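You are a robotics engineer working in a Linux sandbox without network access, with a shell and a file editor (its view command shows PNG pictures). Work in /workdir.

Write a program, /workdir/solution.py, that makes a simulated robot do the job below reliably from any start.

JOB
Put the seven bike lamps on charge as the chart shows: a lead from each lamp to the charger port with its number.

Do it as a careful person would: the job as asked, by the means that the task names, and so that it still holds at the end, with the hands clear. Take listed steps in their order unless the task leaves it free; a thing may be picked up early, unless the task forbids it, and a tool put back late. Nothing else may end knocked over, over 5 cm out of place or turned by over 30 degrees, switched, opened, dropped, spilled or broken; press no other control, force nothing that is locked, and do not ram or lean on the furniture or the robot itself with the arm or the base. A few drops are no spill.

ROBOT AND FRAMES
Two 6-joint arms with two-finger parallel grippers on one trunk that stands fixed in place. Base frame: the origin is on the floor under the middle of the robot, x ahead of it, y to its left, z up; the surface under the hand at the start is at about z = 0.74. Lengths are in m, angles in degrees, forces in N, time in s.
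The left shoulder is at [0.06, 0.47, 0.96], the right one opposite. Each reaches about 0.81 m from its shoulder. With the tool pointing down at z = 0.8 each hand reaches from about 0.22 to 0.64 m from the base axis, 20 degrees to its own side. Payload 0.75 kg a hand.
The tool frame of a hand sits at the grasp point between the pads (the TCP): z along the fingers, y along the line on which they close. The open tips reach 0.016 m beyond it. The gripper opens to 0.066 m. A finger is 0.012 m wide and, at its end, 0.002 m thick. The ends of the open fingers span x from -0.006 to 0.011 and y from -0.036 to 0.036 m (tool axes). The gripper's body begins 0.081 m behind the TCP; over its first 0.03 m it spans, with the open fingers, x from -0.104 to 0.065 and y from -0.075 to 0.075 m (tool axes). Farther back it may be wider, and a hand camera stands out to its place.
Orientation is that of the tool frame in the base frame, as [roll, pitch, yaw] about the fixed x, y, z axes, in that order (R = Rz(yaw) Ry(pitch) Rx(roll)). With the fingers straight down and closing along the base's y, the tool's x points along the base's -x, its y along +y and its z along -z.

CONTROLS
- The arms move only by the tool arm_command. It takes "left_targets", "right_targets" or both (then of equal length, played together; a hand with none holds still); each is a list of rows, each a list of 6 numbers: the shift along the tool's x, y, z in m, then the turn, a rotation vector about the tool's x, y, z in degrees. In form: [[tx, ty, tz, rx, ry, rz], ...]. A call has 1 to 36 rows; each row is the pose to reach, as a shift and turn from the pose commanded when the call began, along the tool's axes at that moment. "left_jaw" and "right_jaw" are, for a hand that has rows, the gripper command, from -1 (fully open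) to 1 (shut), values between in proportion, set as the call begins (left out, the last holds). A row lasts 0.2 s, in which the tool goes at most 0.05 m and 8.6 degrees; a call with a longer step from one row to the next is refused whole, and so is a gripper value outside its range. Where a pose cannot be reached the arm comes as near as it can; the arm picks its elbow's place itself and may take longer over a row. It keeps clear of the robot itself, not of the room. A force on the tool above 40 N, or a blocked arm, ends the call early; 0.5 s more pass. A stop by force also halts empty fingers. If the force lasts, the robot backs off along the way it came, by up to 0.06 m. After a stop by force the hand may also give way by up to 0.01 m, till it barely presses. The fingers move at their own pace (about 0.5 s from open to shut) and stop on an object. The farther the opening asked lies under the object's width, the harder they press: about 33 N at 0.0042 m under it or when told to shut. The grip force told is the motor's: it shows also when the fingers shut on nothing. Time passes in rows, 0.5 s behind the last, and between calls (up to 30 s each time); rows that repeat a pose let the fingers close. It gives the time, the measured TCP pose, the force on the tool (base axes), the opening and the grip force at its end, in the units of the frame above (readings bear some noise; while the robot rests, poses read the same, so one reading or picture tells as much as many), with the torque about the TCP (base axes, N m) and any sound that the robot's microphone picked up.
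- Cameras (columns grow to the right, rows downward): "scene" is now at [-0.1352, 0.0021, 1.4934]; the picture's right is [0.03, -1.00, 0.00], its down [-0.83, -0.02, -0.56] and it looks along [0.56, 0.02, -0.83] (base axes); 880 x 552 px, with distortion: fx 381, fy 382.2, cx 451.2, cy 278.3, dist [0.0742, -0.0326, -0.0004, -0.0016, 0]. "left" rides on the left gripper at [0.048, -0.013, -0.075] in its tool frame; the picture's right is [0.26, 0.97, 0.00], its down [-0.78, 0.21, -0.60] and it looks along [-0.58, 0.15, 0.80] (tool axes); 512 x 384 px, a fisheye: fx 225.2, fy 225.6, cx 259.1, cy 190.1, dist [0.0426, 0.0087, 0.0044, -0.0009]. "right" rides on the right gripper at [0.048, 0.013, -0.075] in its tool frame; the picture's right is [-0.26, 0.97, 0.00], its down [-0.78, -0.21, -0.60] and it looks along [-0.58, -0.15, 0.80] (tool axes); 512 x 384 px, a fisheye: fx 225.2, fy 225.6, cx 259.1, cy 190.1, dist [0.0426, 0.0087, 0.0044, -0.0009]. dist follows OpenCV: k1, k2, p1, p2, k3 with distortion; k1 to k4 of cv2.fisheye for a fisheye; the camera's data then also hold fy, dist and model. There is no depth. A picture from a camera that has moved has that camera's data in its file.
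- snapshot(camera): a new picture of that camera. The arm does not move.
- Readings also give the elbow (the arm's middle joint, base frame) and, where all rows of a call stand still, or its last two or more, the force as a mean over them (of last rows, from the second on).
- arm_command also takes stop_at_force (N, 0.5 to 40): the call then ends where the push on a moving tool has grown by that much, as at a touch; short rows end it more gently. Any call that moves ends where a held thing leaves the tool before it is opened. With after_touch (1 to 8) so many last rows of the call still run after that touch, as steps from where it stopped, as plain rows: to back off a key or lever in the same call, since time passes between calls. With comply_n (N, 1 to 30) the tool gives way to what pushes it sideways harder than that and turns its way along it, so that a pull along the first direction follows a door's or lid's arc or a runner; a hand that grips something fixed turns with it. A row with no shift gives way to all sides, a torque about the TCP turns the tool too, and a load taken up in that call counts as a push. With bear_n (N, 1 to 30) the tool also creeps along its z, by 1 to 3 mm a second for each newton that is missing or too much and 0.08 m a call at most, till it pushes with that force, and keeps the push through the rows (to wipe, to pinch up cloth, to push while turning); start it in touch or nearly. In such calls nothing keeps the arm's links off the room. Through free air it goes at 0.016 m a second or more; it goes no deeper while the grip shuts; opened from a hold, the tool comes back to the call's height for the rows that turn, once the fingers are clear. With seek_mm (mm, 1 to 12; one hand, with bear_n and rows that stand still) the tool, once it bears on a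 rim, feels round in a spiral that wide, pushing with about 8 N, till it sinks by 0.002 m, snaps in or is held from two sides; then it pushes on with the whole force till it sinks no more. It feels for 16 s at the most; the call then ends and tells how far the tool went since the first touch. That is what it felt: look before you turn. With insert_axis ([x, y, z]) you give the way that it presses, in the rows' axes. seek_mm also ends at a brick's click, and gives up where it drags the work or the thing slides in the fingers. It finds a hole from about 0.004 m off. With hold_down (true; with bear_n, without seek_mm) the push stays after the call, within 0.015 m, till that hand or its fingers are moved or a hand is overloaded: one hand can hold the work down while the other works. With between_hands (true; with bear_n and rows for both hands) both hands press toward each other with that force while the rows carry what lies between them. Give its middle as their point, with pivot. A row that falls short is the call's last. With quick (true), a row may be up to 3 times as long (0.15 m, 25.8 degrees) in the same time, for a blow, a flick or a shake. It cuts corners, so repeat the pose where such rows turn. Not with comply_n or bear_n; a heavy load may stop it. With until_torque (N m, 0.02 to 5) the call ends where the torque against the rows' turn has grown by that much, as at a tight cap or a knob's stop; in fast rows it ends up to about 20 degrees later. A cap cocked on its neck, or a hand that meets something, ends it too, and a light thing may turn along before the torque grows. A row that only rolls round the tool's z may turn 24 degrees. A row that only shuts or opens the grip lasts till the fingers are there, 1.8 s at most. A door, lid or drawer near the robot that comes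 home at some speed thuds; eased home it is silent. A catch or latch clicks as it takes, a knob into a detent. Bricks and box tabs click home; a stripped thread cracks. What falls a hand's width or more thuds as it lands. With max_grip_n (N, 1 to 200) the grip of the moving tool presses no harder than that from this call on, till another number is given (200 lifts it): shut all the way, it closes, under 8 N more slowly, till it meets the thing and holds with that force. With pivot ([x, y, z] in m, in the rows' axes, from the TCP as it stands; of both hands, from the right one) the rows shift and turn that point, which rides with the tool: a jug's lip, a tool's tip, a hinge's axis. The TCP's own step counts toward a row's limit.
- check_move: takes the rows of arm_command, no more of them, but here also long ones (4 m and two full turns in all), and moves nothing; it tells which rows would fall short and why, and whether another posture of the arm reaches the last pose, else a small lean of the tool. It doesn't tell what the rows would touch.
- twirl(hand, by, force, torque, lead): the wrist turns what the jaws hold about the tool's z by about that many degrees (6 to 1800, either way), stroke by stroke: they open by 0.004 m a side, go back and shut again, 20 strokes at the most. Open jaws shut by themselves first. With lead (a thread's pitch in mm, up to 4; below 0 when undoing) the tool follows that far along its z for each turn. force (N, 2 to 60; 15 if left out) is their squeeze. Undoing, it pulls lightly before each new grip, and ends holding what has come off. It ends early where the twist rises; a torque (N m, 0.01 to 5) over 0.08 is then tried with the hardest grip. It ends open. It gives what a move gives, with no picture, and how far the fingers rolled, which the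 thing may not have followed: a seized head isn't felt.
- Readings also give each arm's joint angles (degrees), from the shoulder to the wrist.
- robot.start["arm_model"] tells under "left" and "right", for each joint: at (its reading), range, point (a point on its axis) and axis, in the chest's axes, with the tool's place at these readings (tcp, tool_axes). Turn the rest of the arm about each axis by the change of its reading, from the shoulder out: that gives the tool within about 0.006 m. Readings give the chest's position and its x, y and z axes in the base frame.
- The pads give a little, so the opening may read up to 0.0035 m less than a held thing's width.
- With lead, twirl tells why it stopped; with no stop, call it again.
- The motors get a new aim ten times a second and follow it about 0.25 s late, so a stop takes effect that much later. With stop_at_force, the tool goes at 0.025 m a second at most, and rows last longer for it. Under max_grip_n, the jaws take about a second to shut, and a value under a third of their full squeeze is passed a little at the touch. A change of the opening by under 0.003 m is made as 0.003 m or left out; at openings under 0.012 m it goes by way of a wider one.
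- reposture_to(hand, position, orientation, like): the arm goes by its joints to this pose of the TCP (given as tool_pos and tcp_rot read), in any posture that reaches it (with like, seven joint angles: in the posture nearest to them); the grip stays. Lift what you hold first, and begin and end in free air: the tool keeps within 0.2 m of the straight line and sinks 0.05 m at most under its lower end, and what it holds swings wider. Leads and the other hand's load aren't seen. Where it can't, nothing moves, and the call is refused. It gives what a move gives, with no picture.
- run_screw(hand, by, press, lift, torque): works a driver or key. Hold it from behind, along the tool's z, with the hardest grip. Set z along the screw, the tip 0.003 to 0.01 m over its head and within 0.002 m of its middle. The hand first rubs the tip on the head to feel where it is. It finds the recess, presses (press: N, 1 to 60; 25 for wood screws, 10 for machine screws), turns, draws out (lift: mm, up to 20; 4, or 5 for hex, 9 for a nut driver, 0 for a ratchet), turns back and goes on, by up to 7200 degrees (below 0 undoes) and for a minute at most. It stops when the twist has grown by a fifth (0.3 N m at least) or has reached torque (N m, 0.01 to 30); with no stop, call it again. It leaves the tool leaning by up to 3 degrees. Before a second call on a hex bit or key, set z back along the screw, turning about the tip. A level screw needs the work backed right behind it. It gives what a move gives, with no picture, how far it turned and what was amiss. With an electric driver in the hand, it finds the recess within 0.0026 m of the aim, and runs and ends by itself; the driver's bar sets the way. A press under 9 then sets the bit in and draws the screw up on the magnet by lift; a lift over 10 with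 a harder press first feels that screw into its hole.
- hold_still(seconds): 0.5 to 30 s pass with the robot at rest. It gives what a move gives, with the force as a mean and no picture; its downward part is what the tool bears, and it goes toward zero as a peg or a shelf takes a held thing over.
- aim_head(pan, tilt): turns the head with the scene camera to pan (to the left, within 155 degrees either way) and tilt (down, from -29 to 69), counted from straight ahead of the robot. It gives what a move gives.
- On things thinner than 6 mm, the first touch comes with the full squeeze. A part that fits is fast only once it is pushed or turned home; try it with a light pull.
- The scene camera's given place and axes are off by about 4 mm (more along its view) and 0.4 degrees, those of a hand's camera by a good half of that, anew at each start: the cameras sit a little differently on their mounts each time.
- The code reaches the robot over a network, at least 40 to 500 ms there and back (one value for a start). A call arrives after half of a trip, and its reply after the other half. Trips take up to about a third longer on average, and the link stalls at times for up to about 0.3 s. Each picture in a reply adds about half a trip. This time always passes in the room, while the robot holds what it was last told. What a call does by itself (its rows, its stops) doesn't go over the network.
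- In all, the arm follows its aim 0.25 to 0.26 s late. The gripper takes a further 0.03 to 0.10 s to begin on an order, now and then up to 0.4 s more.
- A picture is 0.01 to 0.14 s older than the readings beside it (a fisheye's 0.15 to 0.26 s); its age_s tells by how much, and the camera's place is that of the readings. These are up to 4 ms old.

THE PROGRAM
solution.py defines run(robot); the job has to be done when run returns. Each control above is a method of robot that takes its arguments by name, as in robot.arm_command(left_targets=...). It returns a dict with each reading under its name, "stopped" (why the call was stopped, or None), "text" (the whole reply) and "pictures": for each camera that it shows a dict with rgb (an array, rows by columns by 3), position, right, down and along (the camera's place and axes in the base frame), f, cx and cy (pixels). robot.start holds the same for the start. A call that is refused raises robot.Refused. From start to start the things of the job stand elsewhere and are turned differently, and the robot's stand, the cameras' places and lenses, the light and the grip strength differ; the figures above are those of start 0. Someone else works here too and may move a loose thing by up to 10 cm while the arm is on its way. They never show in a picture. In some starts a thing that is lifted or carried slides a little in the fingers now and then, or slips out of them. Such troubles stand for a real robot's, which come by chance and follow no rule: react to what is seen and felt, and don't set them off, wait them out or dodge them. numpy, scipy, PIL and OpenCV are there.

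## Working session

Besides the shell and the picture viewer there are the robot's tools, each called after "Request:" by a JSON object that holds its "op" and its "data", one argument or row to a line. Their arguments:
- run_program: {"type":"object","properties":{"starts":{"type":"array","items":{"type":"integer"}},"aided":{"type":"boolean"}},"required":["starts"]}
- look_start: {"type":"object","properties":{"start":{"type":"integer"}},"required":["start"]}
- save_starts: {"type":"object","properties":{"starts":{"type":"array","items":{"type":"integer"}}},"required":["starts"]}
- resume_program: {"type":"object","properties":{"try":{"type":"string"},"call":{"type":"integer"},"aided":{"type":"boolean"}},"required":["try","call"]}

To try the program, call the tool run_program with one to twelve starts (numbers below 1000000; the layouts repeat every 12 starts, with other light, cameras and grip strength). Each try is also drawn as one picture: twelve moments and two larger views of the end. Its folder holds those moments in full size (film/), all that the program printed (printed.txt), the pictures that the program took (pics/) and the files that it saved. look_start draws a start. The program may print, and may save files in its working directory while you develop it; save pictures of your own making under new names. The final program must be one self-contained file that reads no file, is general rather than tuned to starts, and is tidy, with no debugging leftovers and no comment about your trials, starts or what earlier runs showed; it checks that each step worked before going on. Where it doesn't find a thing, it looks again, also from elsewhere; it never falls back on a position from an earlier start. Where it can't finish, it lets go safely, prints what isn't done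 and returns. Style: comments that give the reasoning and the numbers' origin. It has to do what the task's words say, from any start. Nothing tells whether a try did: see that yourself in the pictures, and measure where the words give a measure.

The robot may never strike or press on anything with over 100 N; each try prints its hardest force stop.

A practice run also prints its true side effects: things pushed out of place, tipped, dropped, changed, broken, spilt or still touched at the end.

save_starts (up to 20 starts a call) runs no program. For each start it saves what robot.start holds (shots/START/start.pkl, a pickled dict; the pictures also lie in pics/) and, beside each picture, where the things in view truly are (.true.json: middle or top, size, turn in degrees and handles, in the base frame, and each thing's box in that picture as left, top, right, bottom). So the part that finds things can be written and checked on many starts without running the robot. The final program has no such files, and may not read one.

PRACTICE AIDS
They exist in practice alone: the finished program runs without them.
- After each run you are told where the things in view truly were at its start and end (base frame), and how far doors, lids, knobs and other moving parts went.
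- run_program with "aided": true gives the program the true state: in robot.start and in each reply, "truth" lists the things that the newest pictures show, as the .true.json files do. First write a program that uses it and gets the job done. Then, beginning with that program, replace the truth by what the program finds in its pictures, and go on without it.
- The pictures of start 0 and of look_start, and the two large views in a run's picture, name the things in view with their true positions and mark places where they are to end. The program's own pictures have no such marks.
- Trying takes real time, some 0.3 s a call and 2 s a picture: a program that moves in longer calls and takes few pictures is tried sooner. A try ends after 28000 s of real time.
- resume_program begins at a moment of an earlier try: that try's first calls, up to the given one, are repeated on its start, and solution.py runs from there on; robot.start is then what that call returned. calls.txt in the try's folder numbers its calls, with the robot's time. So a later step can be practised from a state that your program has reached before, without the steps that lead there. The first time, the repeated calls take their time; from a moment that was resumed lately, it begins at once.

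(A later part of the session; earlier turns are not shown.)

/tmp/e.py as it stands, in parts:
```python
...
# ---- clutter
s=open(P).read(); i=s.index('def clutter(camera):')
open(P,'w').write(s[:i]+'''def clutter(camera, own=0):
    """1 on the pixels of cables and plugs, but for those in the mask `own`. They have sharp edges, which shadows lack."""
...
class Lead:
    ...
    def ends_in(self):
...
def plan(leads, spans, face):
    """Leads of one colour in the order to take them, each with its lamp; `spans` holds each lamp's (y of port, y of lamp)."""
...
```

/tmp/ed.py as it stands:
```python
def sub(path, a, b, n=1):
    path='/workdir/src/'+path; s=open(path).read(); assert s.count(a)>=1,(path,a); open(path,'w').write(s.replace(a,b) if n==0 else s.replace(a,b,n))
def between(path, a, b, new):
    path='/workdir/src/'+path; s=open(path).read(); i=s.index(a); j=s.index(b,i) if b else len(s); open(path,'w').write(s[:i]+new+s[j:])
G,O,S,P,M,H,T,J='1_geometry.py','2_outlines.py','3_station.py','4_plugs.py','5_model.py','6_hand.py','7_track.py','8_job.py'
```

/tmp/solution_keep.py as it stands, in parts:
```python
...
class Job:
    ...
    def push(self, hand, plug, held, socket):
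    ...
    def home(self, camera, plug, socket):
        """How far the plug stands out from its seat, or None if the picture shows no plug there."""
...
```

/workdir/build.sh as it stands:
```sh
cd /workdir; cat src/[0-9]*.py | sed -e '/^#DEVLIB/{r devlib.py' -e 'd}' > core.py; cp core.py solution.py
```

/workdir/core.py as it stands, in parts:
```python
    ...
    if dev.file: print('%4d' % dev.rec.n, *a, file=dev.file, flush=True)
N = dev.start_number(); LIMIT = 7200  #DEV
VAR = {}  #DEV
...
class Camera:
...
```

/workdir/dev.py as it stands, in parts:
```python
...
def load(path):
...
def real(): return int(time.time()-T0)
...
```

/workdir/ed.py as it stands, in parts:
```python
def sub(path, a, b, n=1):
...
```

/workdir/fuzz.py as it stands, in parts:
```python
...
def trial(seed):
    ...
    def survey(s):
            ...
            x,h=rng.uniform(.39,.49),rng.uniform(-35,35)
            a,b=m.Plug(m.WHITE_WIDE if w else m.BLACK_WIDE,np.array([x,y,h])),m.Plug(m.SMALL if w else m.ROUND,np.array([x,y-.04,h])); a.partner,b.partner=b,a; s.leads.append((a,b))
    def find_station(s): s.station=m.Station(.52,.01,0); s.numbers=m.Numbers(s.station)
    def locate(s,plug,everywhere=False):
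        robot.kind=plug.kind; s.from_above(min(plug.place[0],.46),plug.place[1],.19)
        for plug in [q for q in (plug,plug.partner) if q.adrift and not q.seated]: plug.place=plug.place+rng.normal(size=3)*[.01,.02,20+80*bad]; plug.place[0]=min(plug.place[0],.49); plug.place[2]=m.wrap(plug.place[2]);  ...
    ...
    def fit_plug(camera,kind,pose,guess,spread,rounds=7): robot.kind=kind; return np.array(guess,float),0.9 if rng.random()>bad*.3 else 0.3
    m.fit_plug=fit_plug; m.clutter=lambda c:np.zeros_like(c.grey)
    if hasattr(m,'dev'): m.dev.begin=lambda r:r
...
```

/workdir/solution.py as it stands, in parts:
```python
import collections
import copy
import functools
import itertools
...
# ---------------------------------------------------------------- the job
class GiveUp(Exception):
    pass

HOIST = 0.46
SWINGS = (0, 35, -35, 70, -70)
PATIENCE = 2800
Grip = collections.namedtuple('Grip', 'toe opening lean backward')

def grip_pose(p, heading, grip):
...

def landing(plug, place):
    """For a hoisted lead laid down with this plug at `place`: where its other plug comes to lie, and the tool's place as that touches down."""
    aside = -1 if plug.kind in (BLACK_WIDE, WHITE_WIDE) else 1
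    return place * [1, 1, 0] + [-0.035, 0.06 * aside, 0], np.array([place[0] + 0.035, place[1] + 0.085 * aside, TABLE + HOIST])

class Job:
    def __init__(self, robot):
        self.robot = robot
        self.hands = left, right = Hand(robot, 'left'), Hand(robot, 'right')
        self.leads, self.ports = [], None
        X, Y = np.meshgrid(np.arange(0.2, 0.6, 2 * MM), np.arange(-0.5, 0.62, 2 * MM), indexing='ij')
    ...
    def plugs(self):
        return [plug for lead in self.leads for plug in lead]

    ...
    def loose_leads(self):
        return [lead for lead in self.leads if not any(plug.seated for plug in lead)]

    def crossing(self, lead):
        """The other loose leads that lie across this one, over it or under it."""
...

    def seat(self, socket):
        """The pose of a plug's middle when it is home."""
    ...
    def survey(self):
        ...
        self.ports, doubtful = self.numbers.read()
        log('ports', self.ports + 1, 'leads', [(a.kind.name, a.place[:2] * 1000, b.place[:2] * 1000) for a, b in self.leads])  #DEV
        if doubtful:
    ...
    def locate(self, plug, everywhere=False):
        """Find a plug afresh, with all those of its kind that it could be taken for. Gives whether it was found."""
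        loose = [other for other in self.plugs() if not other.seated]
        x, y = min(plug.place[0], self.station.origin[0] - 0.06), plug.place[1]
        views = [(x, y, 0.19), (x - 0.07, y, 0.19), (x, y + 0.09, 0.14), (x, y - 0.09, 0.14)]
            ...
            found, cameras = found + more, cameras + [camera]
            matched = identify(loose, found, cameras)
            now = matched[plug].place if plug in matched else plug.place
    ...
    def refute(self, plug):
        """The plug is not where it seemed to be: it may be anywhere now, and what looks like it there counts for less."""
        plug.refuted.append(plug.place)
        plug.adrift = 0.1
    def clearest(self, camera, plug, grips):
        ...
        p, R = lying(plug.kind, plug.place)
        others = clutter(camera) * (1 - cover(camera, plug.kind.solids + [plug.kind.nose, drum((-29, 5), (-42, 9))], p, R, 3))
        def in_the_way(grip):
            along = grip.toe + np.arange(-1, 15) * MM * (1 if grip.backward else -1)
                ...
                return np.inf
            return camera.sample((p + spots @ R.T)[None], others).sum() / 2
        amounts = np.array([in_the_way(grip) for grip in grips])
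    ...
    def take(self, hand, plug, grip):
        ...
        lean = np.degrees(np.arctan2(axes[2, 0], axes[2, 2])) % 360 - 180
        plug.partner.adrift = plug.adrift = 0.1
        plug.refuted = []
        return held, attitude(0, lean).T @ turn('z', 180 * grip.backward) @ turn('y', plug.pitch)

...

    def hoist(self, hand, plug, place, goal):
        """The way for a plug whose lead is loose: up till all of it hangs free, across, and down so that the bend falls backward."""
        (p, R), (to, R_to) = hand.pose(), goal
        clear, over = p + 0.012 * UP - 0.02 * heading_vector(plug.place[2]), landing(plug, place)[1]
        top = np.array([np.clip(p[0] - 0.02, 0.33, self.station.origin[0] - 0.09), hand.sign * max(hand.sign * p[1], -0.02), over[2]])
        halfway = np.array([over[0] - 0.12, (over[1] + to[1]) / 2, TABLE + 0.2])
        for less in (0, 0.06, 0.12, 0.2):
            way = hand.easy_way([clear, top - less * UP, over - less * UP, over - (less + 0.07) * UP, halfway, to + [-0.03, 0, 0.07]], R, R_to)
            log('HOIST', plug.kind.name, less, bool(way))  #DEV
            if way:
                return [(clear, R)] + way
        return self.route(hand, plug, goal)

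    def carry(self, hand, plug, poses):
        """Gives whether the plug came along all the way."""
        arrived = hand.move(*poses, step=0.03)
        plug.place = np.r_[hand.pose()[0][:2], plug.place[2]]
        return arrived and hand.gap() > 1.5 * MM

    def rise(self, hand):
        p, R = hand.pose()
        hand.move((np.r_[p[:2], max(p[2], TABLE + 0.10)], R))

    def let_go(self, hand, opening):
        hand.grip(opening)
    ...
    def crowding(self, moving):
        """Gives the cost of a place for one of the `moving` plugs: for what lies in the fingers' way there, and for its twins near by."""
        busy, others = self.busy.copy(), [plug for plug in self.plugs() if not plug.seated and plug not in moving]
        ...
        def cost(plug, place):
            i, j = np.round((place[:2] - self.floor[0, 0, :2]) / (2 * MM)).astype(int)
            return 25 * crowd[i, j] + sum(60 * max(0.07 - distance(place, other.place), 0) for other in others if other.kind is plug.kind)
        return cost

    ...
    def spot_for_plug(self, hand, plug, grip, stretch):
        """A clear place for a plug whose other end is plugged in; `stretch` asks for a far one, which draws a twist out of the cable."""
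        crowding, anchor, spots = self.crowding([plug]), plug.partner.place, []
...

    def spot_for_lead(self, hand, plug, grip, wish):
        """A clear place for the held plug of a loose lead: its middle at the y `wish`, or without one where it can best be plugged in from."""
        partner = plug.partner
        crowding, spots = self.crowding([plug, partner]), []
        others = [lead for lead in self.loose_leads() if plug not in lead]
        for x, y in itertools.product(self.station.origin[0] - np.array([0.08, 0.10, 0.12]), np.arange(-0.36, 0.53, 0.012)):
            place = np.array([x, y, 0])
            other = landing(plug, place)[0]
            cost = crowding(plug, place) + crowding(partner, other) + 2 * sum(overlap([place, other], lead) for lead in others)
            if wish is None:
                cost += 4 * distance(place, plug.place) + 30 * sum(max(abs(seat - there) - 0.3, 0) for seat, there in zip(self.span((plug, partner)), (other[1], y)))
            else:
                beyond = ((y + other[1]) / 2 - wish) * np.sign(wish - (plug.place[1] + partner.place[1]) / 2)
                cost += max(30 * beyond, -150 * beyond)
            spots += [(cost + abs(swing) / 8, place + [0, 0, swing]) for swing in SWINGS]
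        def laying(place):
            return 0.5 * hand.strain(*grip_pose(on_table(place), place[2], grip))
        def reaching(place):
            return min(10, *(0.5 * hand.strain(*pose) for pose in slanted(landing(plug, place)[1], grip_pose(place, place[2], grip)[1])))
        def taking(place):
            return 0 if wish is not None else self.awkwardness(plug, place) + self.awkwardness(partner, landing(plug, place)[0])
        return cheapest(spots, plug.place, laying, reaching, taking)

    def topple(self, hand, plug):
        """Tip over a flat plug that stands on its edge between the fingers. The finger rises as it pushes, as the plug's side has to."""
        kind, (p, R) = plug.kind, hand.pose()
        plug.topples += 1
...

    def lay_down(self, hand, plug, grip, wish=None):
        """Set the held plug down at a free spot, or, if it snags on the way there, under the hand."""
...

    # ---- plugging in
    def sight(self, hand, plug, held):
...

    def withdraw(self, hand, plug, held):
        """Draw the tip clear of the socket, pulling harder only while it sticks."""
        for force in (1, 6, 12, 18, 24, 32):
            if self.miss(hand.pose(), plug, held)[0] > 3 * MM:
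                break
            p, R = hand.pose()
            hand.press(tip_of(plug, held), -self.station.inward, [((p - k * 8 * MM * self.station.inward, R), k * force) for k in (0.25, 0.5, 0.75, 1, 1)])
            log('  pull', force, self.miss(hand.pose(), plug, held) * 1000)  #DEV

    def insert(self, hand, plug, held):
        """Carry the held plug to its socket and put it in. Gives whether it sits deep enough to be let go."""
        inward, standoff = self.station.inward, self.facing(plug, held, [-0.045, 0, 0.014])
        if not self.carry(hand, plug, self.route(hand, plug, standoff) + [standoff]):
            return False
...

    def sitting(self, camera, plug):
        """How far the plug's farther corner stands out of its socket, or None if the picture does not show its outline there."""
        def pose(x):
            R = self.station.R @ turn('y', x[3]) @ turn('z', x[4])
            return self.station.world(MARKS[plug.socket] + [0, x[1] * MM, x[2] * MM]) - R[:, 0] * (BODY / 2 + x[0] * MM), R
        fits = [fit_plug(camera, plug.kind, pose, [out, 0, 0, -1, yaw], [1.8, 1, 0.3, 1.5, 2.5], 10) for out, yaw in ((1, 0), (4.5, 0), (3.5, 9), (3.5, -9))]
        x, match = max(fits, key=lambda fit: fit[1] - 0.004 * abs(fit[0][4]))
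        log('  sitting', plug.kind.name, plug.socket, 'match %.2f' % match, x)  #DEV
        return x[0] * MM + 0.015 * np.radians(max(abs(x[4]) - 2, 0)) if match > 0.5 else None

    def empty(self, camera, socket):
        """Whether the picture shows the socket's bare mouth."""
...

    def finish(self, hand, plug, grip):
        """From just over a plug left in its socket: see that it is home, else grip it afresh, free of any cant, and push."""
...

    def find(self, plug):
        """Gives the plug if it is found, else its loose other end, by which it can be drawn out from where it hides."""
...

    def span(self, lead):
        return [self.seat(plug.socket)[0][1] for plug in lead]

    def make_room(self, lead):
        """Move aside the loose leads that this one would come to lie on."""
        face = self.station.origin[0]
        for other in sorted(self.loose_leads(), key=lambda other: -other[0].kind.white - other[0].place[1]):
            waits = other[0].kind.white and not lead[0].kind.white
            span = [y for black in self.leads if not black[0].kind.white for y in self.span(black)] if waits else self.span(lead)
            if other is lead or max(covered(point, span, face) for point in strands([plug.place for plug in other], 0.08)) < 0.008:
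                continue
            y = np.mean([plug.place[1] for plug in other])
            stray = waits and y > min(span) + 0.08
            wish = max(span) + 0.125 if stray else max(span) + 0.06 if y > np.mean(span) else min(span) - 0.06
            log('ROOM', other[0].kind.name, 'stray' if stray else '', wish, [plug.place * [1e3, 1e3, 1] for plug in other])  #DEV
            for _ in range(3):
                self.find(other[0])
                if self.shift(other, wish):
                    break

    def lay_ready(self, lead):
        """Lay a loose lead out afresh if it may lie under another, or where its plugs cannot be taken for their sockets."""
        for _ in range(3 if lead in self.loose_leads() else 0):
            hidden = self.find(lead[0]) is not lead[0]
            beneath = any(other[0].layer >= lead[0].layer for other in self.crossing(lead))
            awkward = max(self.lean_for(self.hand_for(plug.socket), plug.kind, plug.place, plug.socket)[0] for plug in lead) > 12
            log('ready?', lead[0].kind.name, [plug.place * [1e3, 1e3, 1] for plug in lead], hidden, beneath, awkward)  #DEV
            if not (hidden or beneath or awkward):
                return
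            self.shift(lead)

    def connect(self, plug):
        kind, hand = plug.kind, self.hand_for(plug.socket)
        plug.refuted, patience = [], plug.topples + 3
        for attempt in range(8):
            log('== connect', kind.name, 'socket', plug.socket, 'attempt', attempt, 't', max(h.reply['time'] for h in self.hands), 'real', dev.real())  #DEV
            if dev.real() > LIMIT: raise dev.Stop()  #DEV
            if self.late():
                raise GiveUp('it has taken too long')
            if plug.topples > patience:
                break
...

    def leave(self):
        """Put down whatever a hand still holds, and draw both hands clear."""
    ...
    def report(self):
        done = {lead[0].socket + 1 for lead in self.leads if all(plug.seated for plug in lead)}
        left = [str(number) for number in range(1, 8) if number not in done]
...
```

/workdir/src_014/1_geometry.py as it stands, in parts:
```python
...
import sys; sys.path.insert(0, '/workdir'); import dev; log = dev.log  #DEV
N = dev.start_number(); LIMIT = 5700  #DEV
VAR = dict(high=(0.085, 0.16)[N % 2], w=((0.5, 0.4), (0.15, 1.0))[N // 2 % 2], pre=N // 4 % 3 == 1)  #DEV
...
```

```bash
cd /workdir && sed -i "s|s=open(P).read(); i=s.index('def clutter(camera):')|s=open('src/'+P).read(); i=s.index('def clutter(camera):')|; s|^open(P,'w')|open('src/'+P,'w')|" /tmp/e.py && python /tmp/e.py && cat > /tmp/e2.py <<'E'
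from ed import *
sub(J,'''class GiveUp(Exception):
    pass

HOIST = 0.46
''','''class GiveUp(Exception):
    """A step cannot be done as things lie."""

class Interrupted(Exception):
    """A plug has come out again, so the plan has to be made anew."""

HOIST = 0.43
''')
sub(J,"Grip = collections.namedtuple('Grip', 'toe opening lean backward')","""Grip = collections.namedtuple('Grip', 'toe opening lean backward')
Sitting = collections.namedtuple('Sitting', 'out middle')""")
between(J,'def landing(plug, place):','class Job:','''def landing(plug, place):
    """For a hoisted lead laid down with this plug at `place`: where its other plug comes to lie, and the point for it to hang from."""
    aside = -0.05 if plug is plug.lead.plugs[0] else 0.05
    return place * [1, 1, 0] + [-0.03, aside, 0], np.array([place[0] + 0.025, place[1] + 1.25 * aside, TABLE + HOIST])

def tail_of(R, heading):
    """The point (tool axes) from which the cable hangs down, for a plug gripped at this heading with the tool's attitude R."""
    return R.T @ heading_vector(heading) * -0.045

''')
sub(J,"self.leads, self.ports = [], None","self.leads, self.ports, self.refuted = [], None, []")
sub(J,"return [plug for lead in self.leads for plug in lead]","return [plug for lead in self.leads for plug in lead.plugs]")
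sub(J,"return [lead for lead in self.leads if not any(plug.seated for plug in lead)]","return [lead for lead in self.leads if not lead.ends_in()]")
between(J,'    def crossing(self, lead):','    def seat(','')
sub(J,"[(a.kind.name, a.place[:2] * 1000, b.place[:2] * 1000) for a, b in self.leads]","[(p.kind.name, p.place[:2] * 1000) for p in self.plugs()]")
sub(J,'''Gives whether it was found."""
        loose = [''','''Gives whether it was found."""
        self.heed_pops()
        loose = [''')
sub(J,"identify(loose, found, cameras)","identify(loose, found, cameras, self.refuted)")
sub(J,"plug.refuted.append(plug.place)","self.refuted.append((plug.kind, plug.place))")
between(J,"        others = clutter(camera) * (1","        def in_the_way","        others = clutter(camera, cover(camera, plug.kind.solids + [plug.kind.nose, drum((-29, 5), (-42, 9))], p, R, 3))\n")
sub(J,"return camera.sample((p + spots @ R.T)[None], others).sum() / 2","return camera.sample((p + spots @ R.T)[None], others).sum() / (2 if grip.toe > -0.02 else 1)")
sub(J,'''        plug.partner.adrift = plug.adrift = 0.1
        plug.refuted = []
''','''        plug.partner.adrift = plug.adrift = 0.1
        plug.misses = 0
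''')
between(J,'    def hoist(self','    def rise(self','''    def hoist(self, hand, plug, place, goal):
        """Lift a loose lead till all of it hangs free, take it across, and lower it so that its bend falls backward.
        Gives whether it came along all the way."""
        (p, R), (to, R_to), over = hand.pose(), goal, landing(plug, place)[1]
        tail = tail_of(R, plug.place[2])
        if not self.carry(hand, plug, [(p + 0.012 * UP - 0.02 * heading_vector(plug.place[2]), R)]):
            return False
        top = np.array([np.clip(p[0] - 0.05, 0.29, self.station.origin[0] - 0.12), hand.sign * max(hand.sign * p[1], -0.02), over[2]])
        end = to + R_to @ tail
        down = [np.array([over[0] - 0.13, (over[1] + end[1]) / 2, TABLE + 0.18]), end + [-0.03, 0, 0.07], end + 0.02 * UP]
        for less in (0, 0.06, 0.12, 0.2):
            legs = hand.easy_way([[top - less * UP], [over - less * UP], down], R_to, tail)
            log('HOIST', plug.kind.name, less, bool(legs))  #DEV
            if legs:
                return all(self.carry(hand, plug, leg, gently=True) for leg in legs)
        return self.carry(hand, plug, self.route(hand, plug, goal) + [(to + 0.02 * UP, R_to)])

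    def carry(self, hand, plug, poses, gently=False):
        """Gives whether the plug came along all the way."""
        arrived = hand.glide(poses) if gently else hand.move(*poses, step=0.03)
        plug.place = np.r_[hand.pose()[0][:2], plug.place[2]]
        return arrived and hand.gap() > 1.5 * MM

''')
sub(J,'''            return 25 * crowd[i, j] + sum(60 * max(0.07 - distance(place, other.place), 0) for other in others if other.kind is plug.kind)
''','''            twins = sum(60 * max(0.07 - distance(place, other.place), 0) for other in others if other.kind is plug.kind)
            return 25 * crowd[i, j] + twins + 30 * max(0.1 - min((distance(place, other.place) for other in self.seated()), default=1), 0)
''')
sub(J,'"""Gives the cost of a place for one of the `moving` plugs: for what lies in the fingers\' way there, and for its twins near by."""',
 '"""Gives the cost of a place for one of the `moving` plugs: for what lies in the fingers\' way there, and for its twins and seated plugs near by."""')
sub(J,'"""A clear place for a plug whose other end is plugged in;','"""A clear place for a plug whose other end stays where it is;')
between(J,'    def spot_for_lead(','    def topple(','''    def spot_for_lead(self, hand, plug, grip, wish):
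        """A clear place for the held plug of a loose lead: its middle at the y `wish`, or without one where it can best be plugged in from."""
        lead, partner, face = plug.lead, plug.partner, self.station.origin[0]
        crowding, spots = self.crowding([plug, partner]), []
        others = [other for other in self.loose_leads() if other is not lead]
        for x, y in itertools.product(face - np.array([0.08, 0.10, 0.12]), np.arange(-0.36, 0.55, 0.012)):
            place = np.array([x, y, 0])
            places = [place if end is plug else landing(plug, place)[0] for end in lead.plugs]
            cost = sum(map(crowding, lead.plugs, places)) + 2 * sum(overlap(places, other) for other in others)
            if wish is None:
                cost += 4 * distance(place, plug.place) + min(snags(places, self.span(lead), lead.white, face)) \\
                    + 30 * sum(max(abs(seat - there[1]) - 0.3, 0) for seat, there in zip(self.span(lead), places))
            else:
                beyond = (np.mean(places, 0)[1] - wish) * np.sign(wish - np.mean(lead.places(), 0)[1])
                cost += max(30 * beyond, -150 * beyond)
            spots += [(cost + abs(swing) / 8, place + [0, 0, swing]) for swing in SWINGS]
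        def laying(place):
            return 0.5 * hand.strain(*grip_pose(on_table(place), place[2], grip))
        def reaching(place):
            R = grip_pose(place, place[2], grip)[1]
            return min(10, *(0.5 * hand.strain(*pose) for pose in slanted(landing(plug, place)[1], R, tail_of(R, place[2]))))
        def taking(place):
            return 0 if wish is not None else self.awkwardness(plug, place) + self.awkwardness(partner, landing(plug, place)[0])
        return cheapest(spots, plug.place, laying, reaching, taking)

''')
between(J,'    def lay_down(','    # ---- plugging in','''    def lay_down(self, hand, plug, grip, whole, wish=None):
        """Set the held plug down at a free spot, alone or with its `whole` lead; if it snags on the way there, under the hand."""
        kind, partner = plug.kind, plug.partner
        on_edge = kind.on_edge and grip.toe > -BODY / 2 and kind.on_edge.fits(hand.gap())
        crossed = [other for other in self.loose_leads() if whole and other is not plug.lead and overlap(plug.lead.places(), other)]
        if hand.gap() > 1.5 * MM:
            place = self.spot_for_lead(hand, plug, grip, wish) if whole else self.spot_for_plug(hand, plug, grip, bool(on_edge))
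            p, R = grip_pose(on_table(place), place[2], grip)
            if self.hoist(hand, plug, place, (p, R)) if whole else self.carry(hand, plug, self.route(hand, plug, (p, R)) + [(p + 0.02 * UP, R)]):
                plug.place, plug.adrift = place, 0.04
                if whole:
                    partner.place, partner.adrift = landing(plug, place)[0], 0.05
            else:
                at, R = hand.pose()
                p = np.array([min(at[0], self.station.origin[0] - 0.07), at[1], p[2]])
                if whole and at[2] > TABLE + HOIST - 0.1:
                    partner.place = plug.place
            if hand.gap() > 1.5 * MM:
                hand.move((p + MM * UP, R), step=0.006, free=False)
        if on_edge and hand.gap() > 1.5 * MM:
            self.topple(hand, plug)
        else:
            self.let_go(hand, min(max(hand.gap(), kind.height) + 8 * MM, OPEN))
        self.robot.snapshot(camera='scene')  #DEV
        self.refuted = [(kind, place) for kind, place in self.refuted if min(distance(place, end) for end in plug.lead.places()) > 0.04]
        disturbed = [end for other in crossed for end in other.plugs]
        for end in disturbed:
            end.adrift = 0.08
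        for end in disturbed:
            if end.adrift > 0.04:
                self.locate(end)

    def shift(self, plug, whole, wish=None):
        """Move a plug that is out of its hand's reach, hemmed in or under a cable: alone, or its `whole` lead by the end that is
        the easier to take. The wide end is better for that, as the other slips more easily from under a lead. Gives whether it was gripped."""
        lead, options = plug.lead, []
        log('-- shift', [end.kind.name for end in (lead.plugs if whole else [plug])], wish, 't', max(h.reply['time'] for h in self.hands))  #DEV
        for end, hand, lean, backward in itertools.product(lead.plugs if whole else [plug], self.hands, (10, 18, 26, 34), (False, True)):
            for toe in (5 * MM, -14 * MM, -35 * MM):
                grip = Grip(toe - 10 * MM * backward, end.kind.width + 9 * MM, lean, backward)
                p, R = grip_pose(on_table(end.place), end.place[2], grip)
                if not self.blocked(p, R, grip.opening):
                    there = 0 if wish is None else min(hand.strain(*grip_pose(on_table((p[0], wish)), self.station.heading, grip)), 10)
                    unsure = 4 * end.misses + 100 * max(end.adrift - 0.05, 0) + 3 * (end is lead.plugs[1])
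                    options.append((hand.strain(p, R) + there + ((lean - 22) / 12) ** 2 + 6 * backward + (5 * MM - toe) / (8 * MM) + unsure, end, hand, grip))
        cost, plug, hand, grip = min(options, key=lambda option: option[0], default=(np.inf, plug, None, None))
        if np.isinf(cost):
            raise GiveUp(f'a {plug.kind.name} plug lies out of reach')
        goal = np.clip(self.station.origin[1], *sorted(self.span(lead))) if wish is None else wish
        if whole and abs(goal - plug.place[1]) > 0.15:
            self.look_down(self.station.origin[0] - 0.13, goal)
        camera = self.hover(hand, plug, grip)
        if camera is None:
            return False
        toes = np.roll([5, 11, -1, 16, -14, -24, -35], -plug.misses)
        grips = [grip._replace(toe=(toe - 10 * grip.backward) * MM, opening=plug.kind.width + more * MM) for toe in toes for more in (14, 9, 5)]
        grip, in_the_way = self.clearest(camera, plug, grips)
        if in_the_way > 25 and (self.may_restart(lead) or whole and not plug.partner.misses):
            self.rise(hand)
            if not whole:
                raise GiveUp(f'a {plug.kind.name} plug is hemmed in')
        elif self.take(hand, plug, grip) is not None:
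            self.lay_down(hand, plug, grip, whole, wish)
            return True
        plug.misses += 1
        return False

''')
between(J,'    def sitting(self','    def empty(','''    def sitting(self, camera, plug):
        """How far the plug's farther corner stands out of its socket, and where its middle is; None if the picture does not show it there."""
        def pose(x):
            R = self.station.R @ turn('y', x[3]) @ turn('z', x[4])
            return self.station.world(MARKS[plug.socket] + [0, x[1] * MM, x[2] * MM]) - R[:, 0] * (BODY / 2 + x[0] * MM), R
        fits = [fit_plug(camera, plug.kind, pose, [out, 0, 0, -1, yaw], [1.8, 1, 0.3, 1.5, 2.5], 10) for out, yaw in ((1, 0), (4.5, 0), (3.5, 9), (3.5, -9))]
        x, match = max(fits, key=lambda fit: fit[1] - 0.004 * abs(fit[0][4]))
        log('  sitting', plug.kind.name, plug.socket, 'match %.2f' % match, x)  #DEV
        return Sitting(x[0] * MM + 0.015 * np.radians(max(abs(x[4]) - 2, 0)), pose(x)[0]) if match > 0.5 else None

''')
between(J,'    def finish(self','    def find(self','''    def regrip(self, hand, plug, grip, sitting, lower=0):
        """From just over a plug that is in its socket, grip it as it sits there. Gives its pose in tool axes."""
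        middle = (sitting.middle if sitting else self.seat(plug.socket)[0] - 4 * MM * self.station.inward) - lower * UP
        p, R = grip_pose(middle - UP * (plug.kind.height / 2 + 1.5 * MM), self.station.heading, grip)
        hand.snapped = False
        hand.move((p + 0.014 * UP, R), gap=plug.kind.width + 10.5 * MM, step=0.01)
        hand.move((p, R), step=0.004, free=False)
        hand.grip(0.0)
        p, R = hand.pose()
        log('  regrip gap %.1f' % (hand.gap() * 1000), R.T @ (middle - p) * 1000)  #DEV
        return R.T @ (middle - p) * [1, 0, 1], R.T @ self.station.R

    def finish(self, hand, plug, grip):
        """From just over a plug left in its socket: see that it is home, else grip it afresh, free of any cant, and push."""
        lower = 0
        for pushes in range(4):
            camera = self.look(hand, skip=[plug.socket])
            sitting = self.sitting(camera, plug)
            if sitting:
                plug.seated = sitting.out < (2.5 if hand.snapped else 1.8 if plug.snapped else 1 if pushes else -np.inf) * MM
            elif self.empty(camera, plug.socket):
                break
            else:
                plug.seated = plug.snapped and (hand.snapped or pushes > 0)
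            if plug.seated:
                break
            held = self.regrip(hand, plug, grip, sitting, lower)
            if hand.gap() < plug.kind.height - 2 * MM:
                lower += 6 * MM
            elif not hand.snapped:
                if pushes < 3 and not lower:
                    self.push_home(hand, plug, held)
                if lower or pushes == 3 or not (hand.snapped or self.sticks(hand, plug, held)):
                    self.withdraw(hand, plug, held)
                    self.back_out(hand, plug, grip)
                    return
            self.release(hand, plug)
            if lower > (12 * MM if sitting else 0):
                break
        self.rise(hand)

    def over_socket(self, plug):
        """Bring a hand just over a plug that was put in. Gives the hand and the grip for it."""
        hand = self.use(self.hand_for(plug.socket))
        lean = min((14, 20, 26), key=lambda lean: hand.strain(*self.holding(plug.socket, lean)))
        p, R = self.holding(plug.socket, lean)
        hand.move((p + 0.09 * UP, R), (p + 0.04 * UP, R), gap=plug.kind.width + 7 * MM)
        hand.snapped = False
        return hand, Grip(7 * MM, plug.kind.width + 7 * MM, lean, False)

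    def revisit(self, plug):
        plug.seated, plug.adrift = False, 0.1
        hand, grip = self.over_socket(plug)
        self.finish(hand, plug, grip)

    def back_out(self, hand, plug, grip):
        plug.seated = plug.snapped = False
        plug.place, plug.adrift = np.r_[hand.pose()[0][:2], self.station.heading], 0.1
        self.lay_down(hand, plug, grip, whole=not plug.partner.seated)

    def may_restart(self, lead):
        """Whether a lead that is half in can be lifted off again: not if a later one lies on it, unless nothing else helps."""
        on_top = all(other.layer <= lead.layer for other in self.leads if other.ends_in() and other.white == lead.white)
        return lead.ends_in() == 1 and lead.restarts < 2 + lead.setbacks // 4 and (on_top or lead.setbacks > 1)

    def restart(self, lead):
        """Take the seated end of a lead out again and lay all of it out afresh. Hanging, it loses any twist,
        and a seated plug can be gripped with no other cable near."""
        log('RESTART', lead.plugs[0].kind.name)  #DEV
        lead.restarts += 1
        plug = next(plug for plug in lead.plugs if plug.seated)
        hand, grip = self.over_socket(plug)
        held = self.regrip(hand, plug, grip, self.sitting(self.look(hand, skip=[plug.socket]), plug))
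        if hand.gap() > plug.kind.height - 2 * MM and self.withdraw(hand, plug, held):
            self.back_out(hand, plug, grip)
        else:
            self.release(hand, plug)
            self.revisit(plug)

''')
between(J,'    def withdraw(self','    def insert(','''    def withdraw(self, hand, plug, held):
        """Draw the tip clear of the socket, pulling harder only while it sticks. Gives whether it is out and still held."""
        popped = hand.popped
        for force in (1, 6, 12, 18, 24, 30, 36):
            if self.miss(hand.pose(), plug, held)[0] > 3 * MM:
                break
            p, R = hand.pose()
            hand.press(tip_of(plug, held), -self.station.inward, [((p - k * 8 * MM * self.station.inward, R), k * force) for k in (0.25, 0.5, 0.75, 1, 1)])
            log('  pull', force, self.miss(hand.pose(), plug, held) * 1000)  #DEV
        heard, hand.popped = hand.popped, popped
        return hand.gap() > plug.kind.height - 2 * MM and (heard or self.miss(hand.pose(), plug, held)[0] > 3 * MM)

''')
between(J,'    def span(self','    def leave(','''    def span(self, lead):
        return [self.seat(plug.socket)[0][1] for plug in lead.plugs]

    def make_room(self, lead):
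        """Move aside the loose leads that this one would come to lie on."""
        face = self.station.origin[0]
        for other in sorted(self.loose_leads(), key=lambda other: -other.white - other.places()[0][1]):
            waits = other.white and not lead.white
            span = [y for black in self.leads if not black.white for y in self.span(black)] if waits else self.span(lead)
            if other is lead or max(covered(point, span, face) for point in strands(other.places(), 0.08)) < 0.008:
                continue
            y = np.mean(other.places(), 0)[1]
            stray = waits and y > min(span) + 0.08
            wish = max(span) + 0.135 if stray else max(span) + 0.06 if y > np.mean(span) else min(span) - 0.06
            log('ROOM', other.plugs[0].kind.name, 'stray' if stray else '', wish, [place * [1e3, 1e3, 1] for place in other.places()])  #DEV
            for _ in range(3):
                if self.shift(self.find(other.plugs[0]), True, wish):
                    break

    def lay_ready(self, lead):
        """Lay a loose lead out afresh if it lies where its plugs cannot be taken for their sockets, or a white one with its ends crossed.
        Then draw back the plug that is to go in second if the cable would swing it under a seated one."""
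        wide, end = lead.plugs
        for _ in range(3):
            hidden = any(plug.adrift > 0.04 or plug is wide for plug in lead.plugs) and self.find(wide) is not wide
            hidden = hidden or end.adrift > 0.04 and self.find(end) is not end
            awkward = max(self.lean_for(self.hand_for(plug.socket), plug.kind, plug.place, plug.socket)[0] for plug in lead.plugs) > 12
            crossed = lead.white and heading_vector((wide.place[2] + end.place[2]) / 2 + 90)[:2] @ (wide.place - end.place)[:2] < 0.005
            log('ready?', wide.kind.name, [place * [1e3, 1e3, 1] for place in lead.places()], hidden, awkward, crossed)  #DEV
            if not (hidden or awkward or crossed):
                break
            self.shift(wide, True)
        first = self.first_end(lead)
        second, way = first.partner, self.seat(first.socket)[0][1] - first.place[1]
        if any(distance(second.place, other.place) < 0.062 and way * (other.place[1] - second.place[1]) > 0 for other in self.seated()):
            log('NUDGE')  #DEV
            self.shift(second, False)

    def connect(self, plug):
        kind, lead, hand = plug.kind, plug.lead, self.hand_for(plug.socket)
        patience = plug.topples + 2
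        for attempt in range(8):
            log('== connect', kind.name, 'socket', plug.socket, 'attempt', attempt, 't', max(h.reply['time'] for h in self.hands), 'real', dev.real())  #DEV
            if dev.real() > LIMIT: raise dev.Stop()  #DEV
            if self.late() or plug.topples > patience or attempt > 4 and self.may_restart(lead):
                break
            whole, found = not plug.partner.seated, self.find(plug)
            cost, lean = self.lean_for(hand, kind, plug.place, plug.socket)
            log('lean', cost, lean)  #DEV
            if cost > 12 or found is not plug:
                self.shift(plug, whole)
                continue
            toe = 8 * MM - 0.025 * np.tan(np.radians(max(19 - lean, 0)))
            grips = [Grip(toe - back * MM, kind.width + more * MM, lean, False) for back in (0, 3, 6) for more in (14, 9, 5)]
            camera = self.hover(hand, plug, grips[0])
            if camera is None:
                continue
            grip, in_the_way = self.clearest(camera, plug, grips)
            if in_the_way > 15 and (attempt % 3 < 2 or np.isinf(in_the_way)):
                self.shift(plug, whole)
                continue
            held = self.take(hand, plug, grip)
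            if held is None:
                plug.misses += 1
                if plug.misses % 2 == 0:
                    self.shift(plug, whole)
            elif not kind.fits(hand.gap()):
                rolled = kind.on_edge and (kind.on_edge.fits(hand.gap()) or attempt > 0)
                if whole and attempt % 2 == 0 or rolled and self.may_restart(lead):
                    self.let_go(hand, grip.opening)
                    if not whole:
                        raise GiveUp(f'a {kind.name} plug does not lie flat')
                    plug.misses += 2
                    self.shift(plug, whole)
                else:
                    self.lay_down(hand, plug, grip, whole)
            else:
                lead.layer = lead.layer if plug.partner.seated else 1 + max(other.layer for other in self.leads)
                if self.insert(hand, plug, held):
                    self.release(hand, plug)
                    self.finish(hand, plug, grip)
                else:
                    may_stick = hand.gap() < kind.width - 4 * MM and self.miss(hand.pose(), plug, held)[0] < 0.04
                    self.back_out(hand, plug, grip)
                    if may_stick:
                        self.revisit(plug)
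            if plug.seated:
                self.robot.snapshot(camera='scene')  #DEV
                return
        raise GiveUp(f'a {kind.name} plug would not go in')

    def check(self):
        """Look over all the plugs that were put in, and go back to any that does not plainly sit home. Gives whether all stay in."""
        log('CHECK')  #DEV
        for hand in self.hands:
            hand.popped = False
        due = sorted(self.seated(), key=lambda plug: plug.place[1])
        doubtful = []
        while due:
            x, y = due[0].place[:2]
            camera = self.from_above(x - 0.02, y + 0.033, 0.13)
            while due and due[0].place[1] < y + 0.07:
                plug = due.pop(0)
                sitting = self.sitting(camera, plug)
                if not sitting or sitting.out > 2.2 * MM:
                    doubtful.append(plug)
        for plug in doubtful:
            log('DOUBTFUL', plug.kind.name, plug.socket)  #DEV
            self.revisit(plug)
        return all(plug.seated for plug in doubtful)

    def heed_pops(self):
        """A plug that is heard to come out is looked for at once, before it can be taken for another."""
        if any(hand.popped for hand in self.hands) and not self.check():
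            raise Interrupted

    def next_lead(self):
        """Share the lamps out among the leads not yet begun, and give the lead to take now: first those half in, the lowest first,
        then the black ones. One that has met with many setbacks waits for the others."""
        queue = sorted((lead for lead in self.leads if lead.ends_in()), key=lambda lead: lead.layer)
        taken = [lead.plugs[1].socket - 7 for lead in queue]
        for white, lamps in ((False, range(4)), (True, range(4, 7))):
            spans = {lamp: (self.seat(self.ports[lamp])[0][1], self.seat(7 + lamp)[0][1]) for lamp in lamps if lamp not in taken}
            for lead, lamp in plan([lead for lead in self.loose_leads() if lead.white == white], spans, self.station.origin[0]):
                lead.plugs[0].socket, lead.plugs[1].socket = self.ports[lamp], 7 + lamp
                queue.append(lead)
        log('plan', [('bw'[lead.white], round(float(lead.places()[0][1]), 2), int(lead.plugs[0].socket) + 1) for lead in queue if lead.ends_in() < 2])  #DEV
        return min((lead for lead in queue if lead.ends_in() < 2 and lead.setbacks < 12), key=lambda lead: lead.setbacks // 4, default=None)

    def first_end(self, lead):
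        """The end to put in now. A black lead that had to be begun again starts with its flat plug, as the round one may roll as it likes."""
        risks = snags(lead.places(), self.span(lead), lead.white, self.station.origin[0])
        risks[1] += 0.3 + 3 * (lead.restarts and not lead.white)
        return min(lead.plugs, key=lambda plug: np.inf if plug.seated else risks[lead.plugs.index(plug)])

    def advance(self, lead):
        """Put in one more end of this lead. What fails is tried again as things then lie."""
        for step in (self.make_room, self.lay_ready) if not lead.ends_in() else ():
            try:
                step(lead)
            except GiveUp as reason:
                print('Going on, though', reason)
        try:
            self.connect(self.first_end(lead))
        except GiveUp as reason:
            print('Setback:', reason)
            log('SETBACK', reason)  #DEV
            self.refuted = []
            if self.may_restart(lead) and not self.late():
                self.restart(lead)
            lead.setbacks += 1

    def work(self):
        self.find_station()
        self.survey()
        while not self.late():
            with contextlib.suppress(Interrupted):
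                lead = self.next_lead()
                if lead:
                    self.advance(lead)
                elif self.check():
                    return
        self.check()

''')
sub(J,"done = {lead[0].socket + 1 for lead in self.leads if all(plug.seated for plug in lead)}","done = {lead.plugs[0].socket + 1 for lead in self.leads if lead.ends_in() == 2}")
sub(G,"import copy\n","import contextlib\nimport copy\n")
E
python /tmp/e2.py && sh build.sh && sed -i 's/a.partner,b.partner=b,a; s.leads.append((a,b))/s.leads.append(m.Lead(a,b))/; s/m.clutter=lambda c:/m.clutter=lambda c,own=0:/; s/robot.kind=plug.kind; s.from_above/s.heed_pops(); robot.kind=plug.kind; s.from_above/; '"s/'PUT ')/'SETB','REST','NUDG')/" fuzz.py && python fuzz.py 0 1 solution.py v 2>&1 | cut -c1-200 | tail -70
```

```text
plan [('b', 0.14, 1), ('b', 0.35, 2), ('b', 0.04, 3), ('b', -0.15, 4), ('w', -0.06, 6), ('w', -0.27, 7), ('w', 0.24, 5)]
ROOM white wide stray 0.505 [array([394.1, 240. , -33.8]), array([394.1, 200. , -33.8])]
-- shift ['white wide', 'small flat'] 0.505 t 4.0
spot 8.6 [440. 540.   0.]
HOIST white wide 0 True
ROOM black wide  0.37 [array([453.7, 350. , -16.1]), array([453.7, 310. , -16.1])]
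-- shift ['black wide', 'round'] 0.37 t 38.5
spot 8.0 [440. 396.   0.]
HOIST black wide 0 True
ready? black wide [array([471.3, 140. ,  28.9]), array([471.3, 100. ,  28.9])] False False False
== connect round socket 8 attempt 0 t 68.3 real 1
plan [('b', 0.14, 1), ('b', 0.04, 3), ('b', 0.4, 2), ('b', -0.15, 4), ('w', -0.06, 6), ('w', -0.27, 7), ('w', 0.54, 5)]
== connect black wide socket 0 attempt 0 t 92.89999999999999 real 1
plan [('b', 0.04, 3), ('b', 0.4, 2), ('b', -0.15, 4), ('w', -0.06, 6), ('w', -0.27, 7), ('w', 0.54, 5)]
ready? black wide [array([450.7,  40. ,  16.1]), array([450.7,   0. ,  16.1])] False False False
== connect round socket 10 attempt 0 t 123.8 real 1
plan [('b', 0.04, 3), ('b', 0.4, 2), ('b', -0.15, 4), ('w', -0.06, 6), ('w', -0.27, 7), ('w', 0.54, 5)]
== connect black wide socket 2 attempt 0 t 147.79999999999998 real 1
plan [('b', 0.4, 2), ('b', -0.15, 4), ('w', -0.06, 6), ('w', -0.27, 7), ('w', 0.54, 5)]
ready? black wide [array([423.9, 410.6,  16.1]), array([405.2, 349.3, -25.9])] False False False
== connect black wide socket 1 attempt 0 t 179.69999999999996 real 1
plan [('b', 0.07, 2), ('b', -0.15, 4), ('w', -0.06, 6), ('w', -0.27, 7), ('w', 0.54, 5)]
== connect round socket 7 attempt 0 t 210.49999999999994 real 1
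plan [('b', -0.15, 4), ('w', -0.06, 6), ('w', -0.27, 7), ('w', 0.54, 5)]
ready? black wide [array([ 471.6, -150. ,  -34.8]), array([ 471.6, -190. ,  -34.8])] False True False
-- shift ['black wide', 'round'] None t 239.49999999999991
spot 16.3 [400.  36.   0.]
HOIST black wide 0 True
ready? black wide [array([397.4,  26.7,  24.6]), array([358.9,   6.6,   3.5])] False False False
== connect black wide socket 3 attempt 0 t 274.49999999999994 real 2
plan [('b', 0.01, 4), ('w', -0.05, 6), ('w', -0.27, 7), ('w', 0.54, 5)]
== connect round socket 9 attempt 0 t 306.79999999999995 real 2
plan [('w', -0.05, 6), ('w', -0.27, 7), ('w', 0.54, 5)]
ready? white wide [array([424.2, -50.9,  35.7]), array([ 444.1, -102.9,   17.8])] False False False
== connect small flat socket 11 attempt 0 t 334.69999999999993 real 2
plan [('w', -0.05, 6), ('w', -0.27, 7), ('w', 0.54, 5)]
== connect white wide socket 5 attempt 0 t 366.5999999999999 real 2
plan [('w', -0.27, 7), ('w', 0.54, 5)]
ready? white wide [array([ 475.7, -270. ,  -32.6]), array([ 475.7, -310. ,  -32.6])] False False False
== connect white wide socket 6 attempt 0 t 399.09999999999985 real 2
plan [('w', -0.09, 7), ('w', 0.54, 5)]
== connect small flat socket 12 attempt 0 t 428.6999999999999 real 2
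plan [('w', 0.54, 5)]
ready? white wide [array([422.8, 534.4,   5.6]), array([422.8, 495.6,  16.1])] False True False
-- shift ['white wide', 'small flat'] None t 464.2999999999999
spot 15.3 [400.   0.   0.]
HOIST white wide 0 True
ready? white wide [array([404.7,  27.5,  10.7]), array([380.7, -59.5,  15.4])] False False False
== connect white wide socket 4 attempt 0 t 504.9999999999999 real 3
plan [('w', -0.02, 5)]
== connect small flat socket 13 attempt 0 t 537.1 real 3
plan []
All seven lamps are on charge.
sim 584 {} real 3
seed 0 bad 0 calls 290 sim 584
  cpu 4
```

```bash
cd /workdir && cat > /tmp/e.py <<'E'
from ed import *
between(J,"            hidden = any(plug.adrift","            awkward =","            hidden = any(self.find(plug) is not plug for plug in lead.plugs if plug is wide or plug.adrift > 0.04)\n")
sub(J,"100 * max(end.adrift - 0.05, 0)","100 * end.adrift")
sub(J,"return all(plug.seated for plug in doubtful)","return all(plug.seated for plug in doubtful) and not any(hand.popped for hand in self.hands)")
sub(J,"""                    return
        self.check()

""","""                    return

""")
sub(G,"LIMIT = 7200","LIMIT = 5700")
E
python /tmp/e.py; sh build.sh; pkill -f dump22; python fuzz.py 0 9 2>&1 | grep -v "Setback\|Going on" | cut -c1-200 | tail -50
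cat > /tmp/v.py <<'E'
import dev as D,cv2,numpy as np,core as m
ims=[]
for s,n in ((103,227),(112,281),(104,381),(110,425),(106,322),(113,588)):
    L=D.load('runs/022_start%d'%s)
    while L[n][0]!='snapshot' or 'scene' in L[n][2]['pictures']: n-=1
    c=m.Camera(list(L[n][2]['pictures'].values())[0]); k=m.clutter(c); im=c.rgb.copy(); im[k>0]=0.5*im[k>0]+[127,0,0]; ims.append(im); del L
cv2.imwrite('/tmp/a.png',np.vstack([np.hstack(ims[:3]),np.hstack(ims[3:])])[...,::-1])
E
python /tmp/v.py
```

```text
All seven lamps are on charge.
sim 584 {} real 3
seed 0 bad 0 calls 290 sim 584
  cpu 4
All seven lamps are on charge.
sim 820 {} real 10
seed 1 bad 0.2 calls 406 sim 820
  cpu 7
All seven lamps are on charge.
sim 1512 {} real 24
seed 2 bad 0.5 calls 698 sim 1513
  cpu 13
All seven lamps are on charge.
sim 547 {} real 28
seed 3 bad 0 calls 277 sim 548
  cpu 4
All seven lamps are on charge.
sim 769 {} real 33
seed 4 bad 0.2 calls 374 sim 770
  cpu 5
All seven lamps are on charge.
sim 2221 {} real 51
seed 5 bad 0.5 calls 1040 sim 2221
  cpu 19
All seven lamps are on charge.
sim 604 {} real 56
seed 6 bad 0 calls 300 sim 604
  cpu 5
All seven lamps are on charge.
sim 687 {} real 60
seed 7 bad 0.2 calls 341 sim 687
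  cpu 4
All seven lamps are on charge.
sim 1645 {} real 73
seed 8 bad 0.5 calls 778 sim 1645
  cpu 14
```

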